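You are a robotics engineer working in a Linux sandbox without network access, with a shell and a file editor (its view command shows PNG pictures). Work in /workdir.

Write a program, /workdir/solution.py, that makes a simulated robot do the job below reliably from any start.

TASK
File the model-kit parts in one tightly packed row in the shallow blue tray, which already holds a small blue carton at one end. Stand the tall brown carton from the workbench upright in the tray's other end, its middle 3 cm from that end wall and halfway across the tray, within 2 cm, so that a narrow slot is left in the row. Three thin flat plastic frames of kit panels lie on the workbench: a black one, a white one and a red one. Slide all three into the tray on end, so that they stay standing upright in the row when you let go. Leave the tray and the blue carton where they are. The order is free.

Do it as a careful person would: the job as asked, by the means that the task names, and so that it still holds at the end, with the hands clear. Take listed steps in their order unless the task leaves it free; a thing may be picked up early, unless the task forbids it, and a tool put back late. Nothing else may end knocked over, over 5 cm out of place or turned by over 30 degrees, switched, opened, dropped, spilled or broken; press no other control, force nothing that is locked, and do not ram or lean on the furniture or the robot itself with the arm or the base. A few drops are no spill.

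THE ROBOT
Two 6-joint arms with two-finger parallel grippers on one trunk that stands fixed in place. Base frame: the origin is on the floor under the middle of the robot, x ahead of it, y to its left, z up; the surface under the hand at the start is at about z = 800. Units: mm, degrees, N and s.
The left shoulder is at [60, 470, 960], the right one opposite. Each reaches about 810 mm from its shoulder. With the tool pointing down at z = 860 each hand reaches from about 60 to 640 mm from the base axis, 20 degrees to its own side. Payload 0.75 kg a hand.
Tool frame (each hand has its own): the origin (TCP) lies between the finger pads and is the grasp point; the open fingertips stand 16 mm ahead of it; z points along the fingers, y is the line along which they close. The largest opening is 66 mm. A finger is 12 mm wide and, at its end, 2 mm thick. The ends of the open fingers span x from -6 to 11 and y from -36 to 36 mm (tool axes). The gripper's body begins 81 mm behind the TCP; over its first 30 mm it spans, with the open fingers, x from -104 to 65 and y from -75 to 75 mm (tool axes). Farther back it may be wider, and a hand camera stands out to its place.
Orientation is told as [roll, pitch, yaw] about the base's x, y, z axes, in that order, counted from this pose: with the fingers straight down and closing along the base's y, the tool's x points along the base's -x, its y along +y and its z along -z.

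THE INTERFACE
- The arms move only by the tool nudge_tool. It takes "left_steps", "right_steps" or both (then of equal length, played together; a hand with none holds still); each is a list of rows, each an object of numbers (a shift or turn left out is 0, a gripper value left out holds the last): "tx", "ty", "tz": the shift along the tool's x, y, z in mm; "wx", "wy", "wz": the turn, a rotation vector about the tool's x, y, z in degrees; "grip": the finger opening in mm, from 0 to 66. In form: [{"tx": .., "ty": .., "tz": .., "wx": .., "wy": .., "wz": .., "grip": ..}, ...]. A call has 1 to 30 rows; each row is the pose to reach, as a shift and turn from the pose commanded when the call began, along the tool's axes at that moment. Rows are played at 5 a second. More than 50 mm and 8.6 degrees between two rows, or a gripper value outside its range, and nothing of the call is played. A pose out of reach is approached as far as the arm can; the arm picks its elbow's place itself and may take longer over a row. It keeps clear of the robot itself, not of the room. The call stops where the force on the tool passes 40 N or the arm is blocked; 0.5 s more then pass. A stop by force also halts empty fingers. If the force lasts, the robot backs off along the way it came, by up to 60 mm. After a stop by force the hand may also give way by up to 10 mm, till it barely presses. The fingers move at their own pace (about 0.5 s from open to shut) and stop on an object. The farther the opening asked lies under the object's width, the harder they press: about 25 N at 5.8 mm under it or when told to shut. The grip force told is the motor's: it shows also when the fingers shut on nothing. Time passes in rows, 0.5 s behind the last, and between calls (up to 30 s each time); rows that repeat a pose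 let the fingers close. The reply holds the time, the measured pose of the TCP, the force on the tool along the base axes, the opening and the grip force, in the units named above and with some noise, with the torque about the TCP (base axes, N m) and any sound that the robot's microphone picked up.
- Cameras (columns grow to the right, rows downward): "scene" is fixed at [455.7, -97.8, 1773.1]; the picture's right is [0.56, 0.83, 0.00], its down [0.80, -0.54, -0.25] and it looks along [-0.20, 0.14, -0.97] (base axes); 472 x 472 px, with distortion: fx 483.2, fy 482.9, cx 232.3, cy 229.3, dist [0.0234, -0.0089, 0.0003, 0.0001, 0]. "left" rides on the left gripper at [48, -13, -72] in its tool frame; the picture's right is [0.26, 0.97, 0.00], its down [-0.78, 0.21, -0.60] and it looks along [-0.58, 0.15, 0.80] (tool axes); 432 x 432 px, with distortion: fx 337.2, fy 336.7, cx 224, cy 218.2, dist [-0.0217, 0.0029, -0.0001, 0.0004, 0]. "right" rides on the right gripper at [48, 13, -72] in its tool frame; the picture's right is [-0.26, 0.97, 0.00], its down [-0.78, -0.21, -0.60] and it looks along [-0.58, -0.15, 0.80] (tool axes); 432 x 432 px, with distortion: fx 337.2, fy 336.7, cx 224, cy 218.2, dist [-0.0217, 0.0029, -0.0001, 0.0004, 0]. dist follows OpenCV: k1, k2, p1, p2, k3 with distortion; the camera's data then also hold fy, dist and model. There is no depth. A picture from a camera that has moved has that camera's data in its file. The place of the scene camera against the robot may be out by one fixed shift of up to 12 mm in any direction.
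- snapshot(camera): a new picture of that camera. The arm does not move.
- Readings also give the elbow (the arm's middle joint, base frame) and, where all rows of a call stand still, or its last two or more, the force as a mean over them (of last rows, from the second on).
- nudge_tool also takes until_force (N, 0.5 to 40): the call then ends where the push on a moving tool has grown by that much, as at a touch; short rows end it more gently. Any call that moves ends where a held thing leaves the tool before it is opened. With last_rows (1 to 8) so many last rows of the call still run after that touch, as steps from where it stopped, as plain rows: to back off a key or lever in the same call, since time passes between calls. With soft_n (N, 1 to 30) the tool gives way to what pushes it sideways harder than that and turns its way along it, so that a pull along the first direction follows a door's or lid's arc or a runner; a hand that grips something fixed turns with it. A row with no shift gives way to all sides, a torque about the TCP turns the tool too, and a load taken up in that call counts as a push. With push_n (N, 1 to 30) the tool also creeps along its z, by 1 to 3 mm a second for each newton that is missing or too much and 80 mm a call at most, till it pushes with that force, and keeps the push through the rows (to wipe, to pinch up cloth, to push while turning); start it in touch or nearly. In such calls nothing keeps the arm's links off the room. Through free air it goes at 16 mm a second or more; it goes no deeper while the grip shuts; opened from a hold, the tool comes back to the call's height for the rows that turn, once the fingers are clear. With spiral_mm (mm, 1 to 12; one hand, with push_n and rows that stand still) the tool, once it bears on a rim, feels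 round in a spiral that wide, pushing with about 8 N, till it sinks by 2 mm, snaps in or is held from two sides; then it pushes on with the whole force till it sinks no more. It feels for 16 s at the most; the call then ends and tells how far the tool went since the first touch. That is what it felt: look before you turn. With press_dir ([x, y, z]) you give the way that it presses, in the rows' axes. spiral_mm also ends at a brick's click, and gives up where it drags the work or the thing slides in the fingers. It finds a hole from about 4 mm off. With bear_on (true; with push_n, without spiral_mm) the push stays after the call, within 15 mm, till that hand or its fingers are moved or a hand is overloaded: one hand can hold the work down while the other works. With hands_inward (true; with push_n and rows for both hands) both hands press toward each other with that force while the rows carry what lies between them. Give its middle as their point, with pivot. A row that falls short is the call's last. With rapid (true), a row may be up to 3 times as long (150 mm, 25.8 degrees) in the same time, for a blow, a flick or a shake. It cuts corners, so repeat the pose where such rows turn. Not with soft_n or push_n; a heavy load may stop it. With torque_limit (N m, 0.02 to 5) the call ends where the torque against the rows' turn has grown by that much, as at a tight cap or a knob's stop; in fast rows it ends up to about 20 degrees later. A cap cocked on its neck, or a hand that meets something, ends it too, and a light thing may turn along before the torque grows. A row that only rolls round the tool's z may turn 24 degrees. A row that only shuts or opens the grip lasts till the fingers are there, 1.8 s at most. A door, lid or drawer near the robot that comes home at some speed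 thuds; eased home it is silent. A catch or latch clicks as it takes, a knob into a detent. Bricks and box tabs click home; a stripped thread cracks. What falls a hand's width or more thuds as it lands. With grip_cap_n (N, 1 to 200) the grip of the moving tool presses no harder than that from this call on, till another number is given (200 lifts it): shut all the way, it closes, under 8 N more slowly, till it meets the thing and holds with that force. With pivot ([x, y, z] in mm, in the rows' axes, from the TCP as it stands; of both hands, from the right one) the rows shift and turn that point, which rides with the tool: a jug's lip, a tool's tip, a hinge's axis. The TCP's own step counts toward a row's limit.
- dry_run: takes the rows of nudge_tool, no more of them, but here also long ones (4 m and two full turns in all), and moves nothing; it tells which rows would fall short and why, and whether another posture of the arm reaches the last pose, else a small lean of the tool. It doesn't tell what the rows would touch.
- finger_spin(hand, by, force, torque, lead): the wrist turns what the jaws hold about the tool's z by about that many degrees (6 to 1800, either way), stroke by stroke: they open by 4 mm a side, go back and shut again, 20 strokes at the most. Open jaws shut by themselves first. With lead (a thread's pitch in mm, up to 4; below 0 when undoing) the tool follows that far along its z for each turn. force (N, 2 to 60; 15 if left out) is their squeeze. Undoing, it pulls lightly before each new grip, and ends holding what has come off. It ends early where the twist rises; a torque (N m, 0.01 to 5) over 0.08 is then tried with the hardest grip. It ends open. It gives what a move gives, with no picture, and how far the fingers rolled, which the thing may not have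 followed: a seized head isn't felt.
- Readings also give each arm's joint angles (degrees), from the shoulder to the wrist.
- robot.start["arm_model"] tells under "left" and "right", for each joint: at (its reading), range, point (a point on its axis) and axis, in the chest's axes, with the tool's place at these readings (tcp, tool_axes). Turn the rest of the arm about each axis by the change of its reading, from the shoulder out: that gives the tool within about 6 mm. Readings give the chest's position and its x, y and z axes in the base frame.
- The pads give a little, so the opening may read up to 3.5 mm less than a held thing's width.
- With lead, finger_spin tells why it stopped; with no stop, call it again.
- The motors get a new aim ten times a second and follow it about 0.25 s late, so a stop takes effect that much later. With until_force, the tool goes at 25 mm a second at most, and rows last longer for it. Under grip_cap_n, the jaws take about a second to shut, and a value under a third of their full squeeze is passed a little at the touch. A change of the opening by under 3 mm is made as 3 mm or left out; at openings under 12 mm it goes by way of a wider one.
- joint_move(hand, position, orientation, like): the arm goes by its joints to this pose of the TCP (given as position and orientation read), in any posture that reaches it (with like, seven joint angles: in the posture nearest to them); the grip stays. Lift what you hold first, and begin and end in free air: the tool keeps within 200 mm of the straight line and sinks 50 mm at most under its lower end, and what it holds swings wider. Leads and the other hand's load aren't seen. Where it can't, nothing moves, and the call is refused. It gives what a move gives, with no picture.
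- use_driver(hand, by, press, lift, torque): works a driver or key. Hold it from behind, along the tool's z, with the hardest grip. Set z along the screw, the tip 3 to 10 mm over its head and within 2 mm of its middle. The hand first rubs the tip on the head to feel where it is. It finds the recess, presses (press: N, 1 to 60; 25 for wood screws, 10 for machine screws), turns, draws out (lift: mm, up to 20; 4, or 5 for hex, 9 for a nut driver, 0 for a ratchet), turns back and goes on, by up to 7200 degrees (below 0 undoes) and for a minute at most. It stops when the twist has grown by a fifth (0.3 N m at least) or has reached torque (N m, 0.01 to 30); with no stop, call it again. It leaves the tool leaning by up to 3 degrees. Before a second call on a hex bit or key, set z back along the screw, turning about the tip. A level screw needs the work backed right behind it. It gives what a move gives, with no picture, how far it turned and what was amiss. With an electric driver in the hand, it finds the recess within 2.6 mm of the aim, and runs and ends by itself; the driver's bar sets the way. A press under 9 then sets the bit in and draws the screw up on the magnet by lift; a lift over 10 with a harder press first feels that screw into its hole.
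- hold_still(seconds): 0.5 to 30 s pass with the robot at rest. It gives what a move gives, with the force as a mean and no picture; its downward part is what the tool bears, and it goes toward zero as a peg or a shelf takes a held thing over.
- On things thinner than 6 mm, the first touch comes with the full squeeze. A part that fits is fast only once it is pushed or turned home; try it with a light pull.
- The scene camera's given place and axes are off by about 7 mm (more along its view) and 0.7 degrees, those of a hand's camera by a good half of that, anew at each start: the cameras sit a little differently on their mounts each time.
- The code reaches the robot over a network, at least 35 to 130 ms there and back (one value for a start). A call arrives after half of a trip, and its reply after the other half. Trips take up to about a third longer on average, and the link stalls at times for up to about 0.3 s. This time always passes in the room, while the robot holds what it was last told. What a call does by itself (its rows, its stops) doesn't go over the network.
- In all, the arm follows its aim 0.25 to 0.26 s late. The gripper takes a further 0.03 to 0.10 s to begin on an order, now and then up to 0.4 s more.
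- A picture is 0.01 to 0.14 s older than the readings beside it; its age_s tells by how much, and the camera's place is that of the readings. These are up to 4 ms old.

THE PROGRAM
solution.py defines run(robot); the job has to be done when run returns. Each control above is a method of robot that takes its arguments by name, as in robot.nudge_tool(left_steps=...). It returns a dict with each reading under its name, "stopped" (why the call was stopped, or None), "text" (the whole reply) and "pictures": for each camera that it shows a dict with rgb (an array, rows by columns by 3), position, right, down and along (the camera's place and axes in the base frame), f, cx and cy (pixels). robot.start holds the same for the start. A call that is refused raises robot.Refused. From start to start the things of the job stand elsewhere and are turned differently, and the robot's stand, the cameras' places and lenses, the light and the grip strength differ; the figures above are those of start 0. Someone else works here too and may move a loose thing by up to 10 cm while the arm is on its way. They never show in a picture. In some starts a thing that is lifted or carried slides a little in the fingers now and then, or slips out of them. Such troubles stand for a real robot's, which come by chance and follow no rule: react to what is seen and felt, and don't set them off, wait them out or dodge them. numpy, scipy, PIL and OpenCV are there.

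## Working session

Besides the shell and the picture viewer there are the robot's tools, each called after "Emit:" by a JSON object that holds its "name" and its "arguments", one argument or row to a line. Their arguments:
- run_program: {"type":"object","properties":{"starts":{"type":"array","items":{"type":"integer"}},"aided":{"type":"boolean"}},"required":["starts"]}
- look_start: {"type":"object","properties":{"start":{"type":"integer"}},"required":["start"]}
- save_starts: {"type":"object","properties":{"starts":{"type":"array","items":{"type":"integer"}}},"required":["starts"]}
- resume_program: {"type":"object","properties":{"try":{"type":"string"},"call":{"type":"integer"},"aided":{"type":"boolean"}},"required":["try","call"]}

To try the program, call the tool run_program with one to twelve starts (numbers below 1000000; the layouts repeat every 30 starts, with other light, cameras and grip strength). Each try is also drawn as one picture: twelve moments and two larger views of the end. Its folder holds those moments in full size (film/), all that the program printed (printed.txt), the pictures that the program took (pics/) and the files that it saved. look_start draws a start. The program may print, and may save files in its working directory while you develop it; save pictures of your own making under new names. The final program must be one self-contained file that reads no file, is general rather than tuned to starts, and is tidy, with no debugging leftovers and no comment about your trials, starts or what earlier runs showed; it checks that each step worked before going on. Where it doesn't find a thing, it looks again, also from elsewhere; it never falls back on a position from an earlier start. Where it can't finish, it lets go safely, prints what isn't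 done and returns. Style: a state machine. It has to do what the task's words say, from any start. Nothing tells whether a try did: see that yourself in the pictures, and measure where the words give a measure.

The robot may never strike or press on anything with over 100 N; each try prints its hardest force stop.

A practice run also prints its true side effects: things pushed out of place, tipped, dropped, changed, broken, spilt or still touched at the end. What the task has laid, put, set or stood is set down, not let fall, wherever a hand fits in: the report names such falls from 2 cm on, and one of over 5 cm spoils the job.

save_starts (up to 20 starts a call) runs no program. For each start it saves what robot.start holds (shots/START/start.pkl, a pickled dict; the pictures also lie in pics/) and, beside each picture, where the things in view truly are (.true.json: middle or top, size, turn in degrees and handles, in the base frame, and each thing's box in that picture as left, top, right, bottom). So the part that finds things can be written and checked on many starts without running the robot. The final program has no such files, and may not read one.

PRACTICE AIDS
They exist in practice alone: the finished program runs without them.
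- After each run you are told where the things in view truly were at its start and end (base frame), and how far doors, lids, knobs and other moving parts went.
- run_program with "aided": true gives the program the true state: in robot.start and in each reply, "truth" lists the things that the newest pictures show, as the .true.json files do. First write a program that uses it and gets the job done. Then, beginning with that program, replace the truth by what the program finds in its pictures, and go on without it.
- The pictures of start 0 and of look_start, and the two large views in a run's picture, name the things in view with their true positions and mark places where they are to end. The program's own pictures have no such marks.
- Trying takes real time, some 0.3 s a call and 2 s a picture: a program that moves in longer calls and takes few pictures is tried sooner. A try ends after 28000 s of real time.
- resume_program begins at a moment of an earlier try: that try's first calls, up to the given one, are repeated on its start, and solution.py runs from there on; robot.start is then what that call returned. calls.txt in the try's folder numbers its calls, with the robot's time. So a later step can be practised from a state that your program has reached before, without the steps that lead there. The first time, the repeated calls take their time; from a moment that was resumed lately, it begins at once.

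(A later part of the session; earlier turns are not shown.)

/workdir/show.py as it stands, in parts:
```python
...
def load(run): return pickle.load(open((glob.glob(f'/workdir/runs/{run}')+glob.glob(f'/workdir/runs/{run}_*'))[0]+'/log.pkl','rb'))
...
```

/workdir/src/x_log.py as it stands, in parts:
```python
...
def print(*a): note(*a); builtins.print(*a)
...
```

```bash
cd /workdir && python3 show.py 005 | cut -c1-200; python3 show.py 005 '0:4,5:8,11,16:20,22:26' 
```

```text
#-1 mount [ 52.1  -9.4 -78.2] 1.0
#-1 mount [ 45.4  10.7 -71.3] 0.9722222
#-1 swing left [ 51.1 -11.4 125.5 -36.7  48.4  71.7]
#0 c3 fit BROWN brown 0.88 1.00
#0 level left [-1.2  2.2 -0. ] [ 0.   0.  -2.3]
#0 err [ 0.2 -0.3  0.5 -0.1  0.1 -0.5]
#1 c8 fit BROWN brown 0.97 1.00
#1 level left [-1.4  1.2 -0. ] [ 0.   0.  -3.1]
#1 err [ 1.7  1.7  1.2 -0.5  0.4  0.3]
#2 c14 fit BROWN brown 0.75 1.00
#2 level left [-1.6  1.2 -0. ] [ 0.   0.  -2.7]
#2 gap 48.60 [ 7.9 -7.5 -0.3]
#2 [  0.5   0.8 -11.1] 48.60
#4 truth [('last', [413.0, 261.0, 885.0], 0.0, 2), ('nels', [405.0, -192.0, 801.0], 55.0, 0), ('nels', [274.0, 143.0, 801.0], -66.0, 0), ('nels', [328.0, 344.0, 801.0], -77.0, 0), ('odes', [400.0, -30
#4 swing right [61.5 36.7 53.8 -3.  85.5 36.6]
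#5 c26 fit BOTH blue 0.80 0.85
#5 level right [-0.4 -0.2  0. ] [ 0.  0. -3.]
#6 c32 fit BROWN brown 0.39 0.41
#6 rel [-4.  81.  49.8 -1.   6.4  1. ] [-7.3 14.5 -3.1]
#6 [([401.0, 128.0, 881.0], 1.0, 1)]
#7 c37 fit BROWN brown 0.39 0.49
#7 rel [-14.6  84.7  38.8  -4.1   7.9   2.8] [-6.8 14.1 -1.8]
#7 [([401.0, 127.0, 882.0], 1.0, 1)]
#8 c42 fit BROWN brown 0.42 0.53
#8 rel [-19.9  82.2  41.7 -11.   13.7   6.2] [-7.3 14.3 -1.9]
#8 [([401.0, 127.0, 882.0], 1.0, 1)]
#9 c47 fit BROWN brown 0.39 0.54
#9 rel [-18.7  83.2  37.4 -13.1  13.8   6.4] [-7.3 14.3 -2. ]
#9 [([401.0, 127.0, 882.0], 1.0, 1)]
#10 c52 fit BROWN brown 0.42 0.57
#10 rel [-16.3  83.7  33.6 -16.3  11.4   5.8] [-6.8 13.8 -1.5]
#10 [([401.0, 127.0, 882.0], 1.0, 1)]
#11 c55 fit BROWN brown 0.44 0.57
#11 rel [-10.5  84.6  29.8 -17.7  13.1   6.8] [-6.5 15.1 -1.4]
#11 [([401.0, 127.0, 882.0], 1.0, 1)]
#13 truth [('last', [400.0, 126.0, 845.0], 0.0, 0), ('nels', [405.0, -192.0, 801.0], 55.0, 0), ('nels', [274.0, 143.0, 801.0], -66.0, 0), ('nels', [328.0, 344.0, 801.0], -77.0, 0), ('odes', [400.0, -3
#13 swing right [ 58.5  17.1  93.5 -30.9  73.8 103.5]
#14 c67 fit FRAME black 0.85 0.74
#14 level right [ 0.7 -1.  -0. ] [ 0.   0.  -1.7]
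#14 rel [-7.6 -9.5 57.5  1.8  0.2 -5.8] [1.  2.5 6.4]
#15 c71 fit FRAME black 0.76 0.83
#15 level right [ 0.6 -1.2 -0. ] [ 0.   0.  -1.9]
#15 rel [ 0.4  0.3 14.4  0.  -0.1  0.1] [-0.8 -1.3  4.6]
#16 c76 fit FRAME black 0.78 0.84
#16 level right [ 0.7 -1.2 -0. ] [ 0.  0. -2.]
#16 rel [ 0.9  2.8  9.7  0.4 -0.1 -0.2] [-0.3 -0.1 -9.6]
#17 c79 fit FRAME black 0.64 0.87
#17 level right [ 1.  -0.8 -0. ] [ 0.   0.  -1.8]
#17 rel [ 1.2  1.2  0.9  0.3  0.3 -0.1] [0.8 0.6 7.8]
#17 gap 54.30 [-1.5 -0.4  9.2]
#18 c82 fit FRAME black 0.68 0.83
#18 inhand [-1.2 -0.3 -1.   0.1  0.5 -0.4] 54.30
#19 c85 fit FRAME black 0.67 0.83
#19 inhand [-1.1 -0.4 -1.1  0.1  0.4 -0.5] 54.30
#19 swing right [37.6 16.3 89.3 62.  50.3 95.8]
#20 c89 fit FRAME black 0.64 0.87
#20 inhand [-1.  -0.4 -1.1  0.2  0.4 -0.3] 54.30
#20 swing left [ 68.3  25.6  79.3 -24.3  62.5  61.9]
#21 c93 fit FRAME black 0.63 0.83
#21 inhand [-1.  -0.3 -1.1  0.2  0.5 -0.4] 54.30
#21 c93 fit BOTH blue 0.87 0.94
#21 level right [ 0.7  4.2 -0.1] [0. 0. 0.]
#21 foot [ -4.  -12.1 115.7  -0.    5.   -2.8]
#21 [([400.0, -11.0, 962.0], -3.0, 89), ([274.0, 143.0, 801.0], -66.0, 0), ([328.0, 344.0, 801.0], -77.0, 0)]
#23 c98 fit FRAME black 0.64 0.86
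#23 inhand [-0.9 -0.3 -1.1  0.   0.4 -0.4] 54.30
#23 c98 fit BOTH blue 0.84 0.95
#23 level right [ 0.2  4.3 -0.1] [0.  0.  0.3]
#23 foot [ 0.4 -5.5 99.9 -0.6  0.2 -0. ]
#23 [([401.0, -5.0, 946.0], 0.0, 89), ([274.0, 143.0, 801.0], -66.0, 0), ([328.0, 344.0, 801.0], -77.0, 0)]
#25 c105 fit FRAME black 0.61 0.87
#25 inhand [-1.  -0.4 -1.   0.2  0.5 -0.3] 54.30
#25 c105 fit BOTH blue 0.93 0.96
#25 level right [ 0.2  4.3 -0.1] [0.  0.  0.9]
#25 foot [-0.4 -3.8 83.5  0.1 -0.1 -0.2]
#25 [([400.0, -4.0, 930.0], 0.0, 89), ([274.0, 143.0, 801.0], -66.0, 0), ([328.0, 344.0, 801.0], -77.0, 0)]
#27 c112 fit FRAME black 0.65 0.88
#27 inhand [-0.8 -0.4 -1.1  0.1  0.4 -0.4] 54.30
#27 c112 fit BOTH blue 0.90 0.97
#27 level right [-0.5  4.3 -0.1] [0.  0.  0.6]
#27 foot [-1.2  9.9 82.9 -0.9  0.4  0. ]
#27 [([399.0, 9.0, 929.0], 0.0, 89), ([274.0, 143.0, 801.0], -66.0, 0), ([328.0, 344.0, 801.0], -77.0, 0)]
#29 c119 fit FRAME black 0.62 0.92
#29 inhand [-1.  -0.4 -1.   0.1  0.4 -0.3] 54.30
#29 c119 fit BOTH blue 0.84 0.97
#29 level right [-0.6  4.3 -0.1] [0. 0. 1.]
#29 foot [-0.1 10.2 65.2 -0.1 -0.   0.4]
#29 [([400.0, 9.0, 911.0], 0.0, 90), ([274.0, 143.0, 801.0], -66.0, 0), ([328.0, 344.0, 801.0], -77.0, 0)]
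#31 c125 fit FRAME black 0.57 0.72
#31 inhand [-0.8 -0.4 -1.   0.  -0.  -0.4] 54.30
#31 c125 fit BOTH blue 0.87 0.98
#31 level right [ 0.   4.4 -0.1] [0.  0.  2.2]
#31 foot [-0.1  8.6 30.6  0.3  0.4 -0.3]
#31 [([400.0, 8.0, 876.0], 0.0, 90), ([274.0, 143.0, 801.0], -66.0, 0), ([328.0, 344.0, 801.0], -77.0, 0)]
#33 c132 fit FRAME black 0.48 0.49
#33 inhand [-0.5 -0.4 -0.8  0.  -0.4 -0.5] 54.30
#33 c132 fit BOTH blue 0.82 0.99
#33 level right [-0.5  4.4 -0.1] [0.  0.  2.6]
#33 foot [ 0.3  9.   6.3 -1.2 -0.   0.2]
#33 [([400.0, 10.0, 852.0], 0.0, 90), ([274.0, 143.0, 801.0], -66.0, 0), ([328.0, 344.0, 801.0], -77.0, 0)]
#38 truth [('last', [400.0, 126.0, 845.0], 0.0, 0), ('nels', [402.0, 10.0, 849.0], 0.0, 90), ('nels', [274.0, 143.0, 801.0], -66.0, 0), ('nels', [328.0, 344.0, 801.0], -77.0, 0), ('odes', [400.0, -30.Traceback (most recent call last):
  File "/workdir/show.py", line 33, in <module>
    im=draw(v,[(shp(e[3]),v.T@inv(e[2])@e[9]) for e in fs],sc,f'#{i} '+' '.join('%.2f'%e[10] for e in fs))
                ~~~^^^^^^
  File "/workdir/show.py", line 2, in shp
    def shp(n): return globals()[n] if isinstance(n,str) else Shape(n,4,clear_of_round_corners)
                       ~~~~~~~~~^^^
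KeyError: 'BOTH'
```

View /workdir/m1.png

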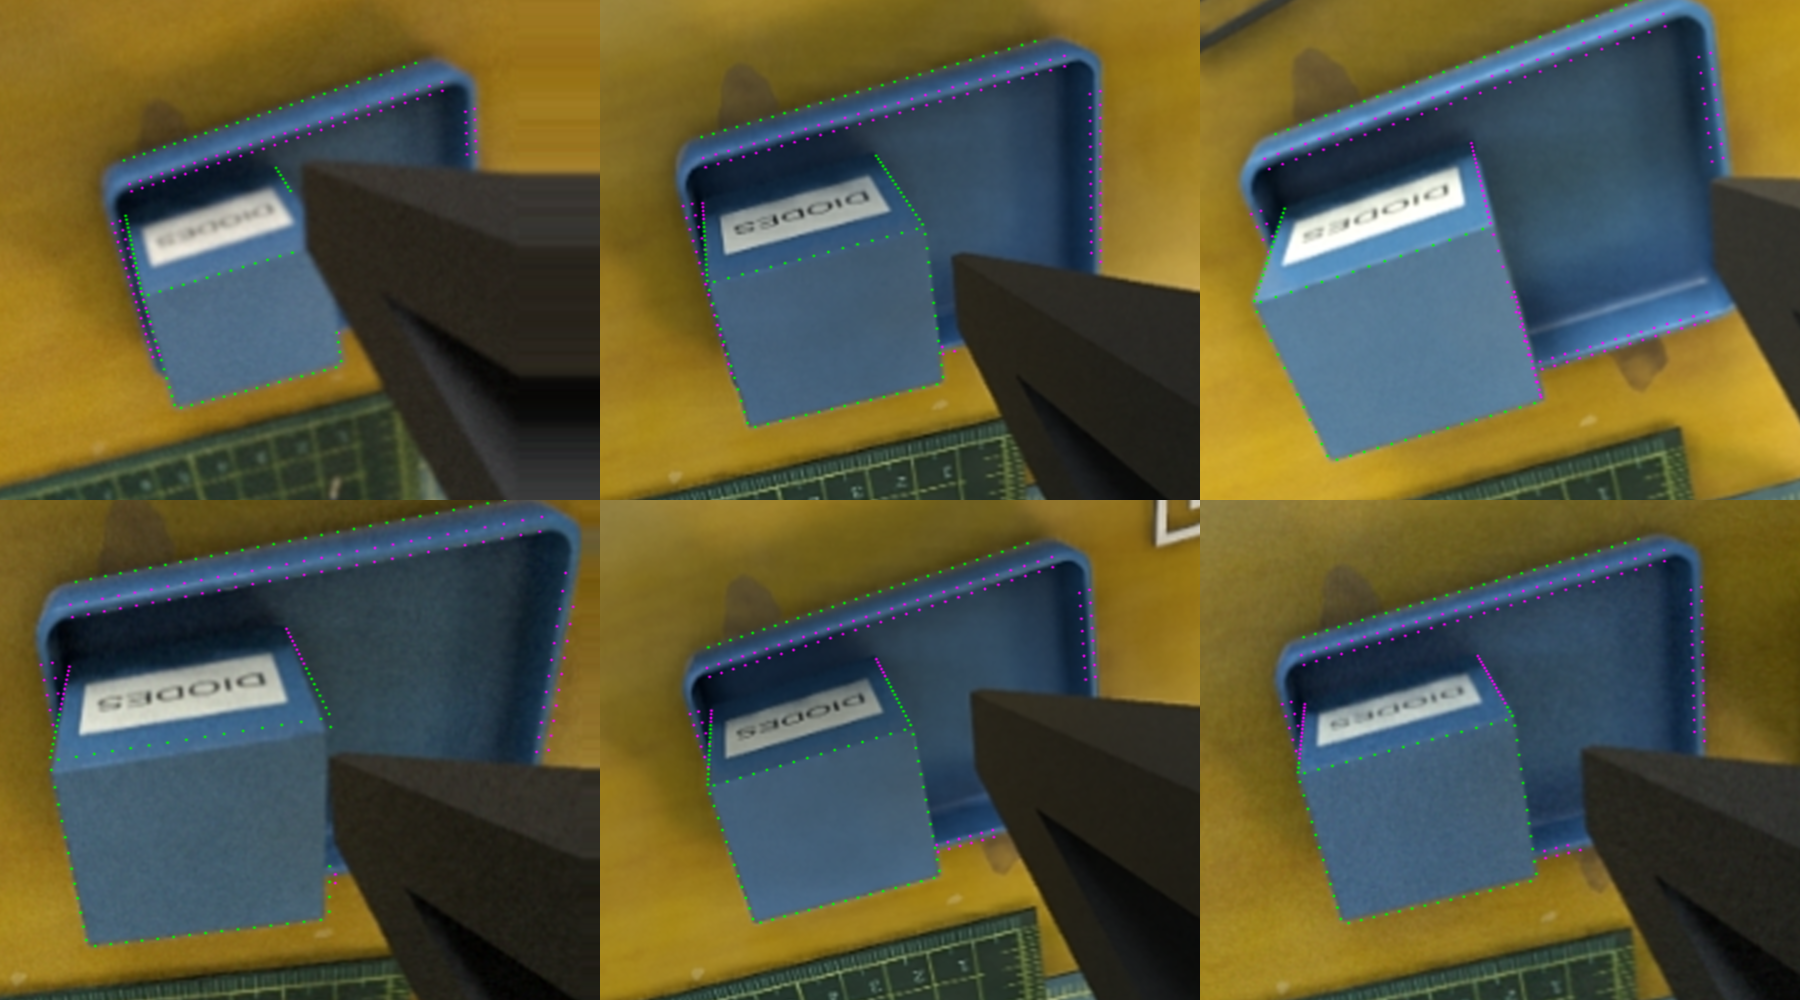

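```bash
cd /workdir
python3 - <<'E'
from show import *
L=load('005')
for e in L:
    if e[0]=='call' and e[4] in (27,28,20): print(e[4],[l for l in e[3]['text'].split('\n') if not l.startswith(('left_','right_','chest'))],[k for k in e[3] if not k.startswith(('left_','right_','chest'))])
E
sed -i "s/^def shp/BOTH=Shape([(m,2*h) for m,h in zip(TRAY.middle,TRAY.half)]+[((0,-30,39),(50,60,70))],4,clear_of_round_corners)\ndef shp/" show.py; python3 show.py 005 '0:4,5:7,17,21:25,29:31,33:35,36'
```

```text
20 ['time: 20.5', "left joints allow a turn about the tool's z of: [240.0, -100.0]"] ['stopped', 'text', 'time', "left joints allow a turn about the tool's z of", 'truth', 'pictures']
27 ['time: 27.1', 'left hand out of reach, approached as far as the arm can: row 9 (row 9: the arm would meet the other arm; short by 10.0 mm and 0.0 degrees)', "left joints allow a turn about the tool's z of: [250.0, -90.0]"] ['stopped', 'text', 'time', 'left hand out of reach, approached as far as the arm can', "left joints allow a turn about the tool's z of", 'truth', 'pictures']
28 ['time: 27.8', 'left hand out of reach, approached as far as the arm can: row 1 (row 1: the arm would meet the other arm; short by 10.0 mm and 1.0 degrees)', "left joints allow a turn about the tool's z of: [250.0, -90.0]"] ['stopped', 'text', 'time', 'left hand out of reach, approached as far as the arm can', "left joints allow a turn about the tool's z of", 'truth', 'pictures']
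```

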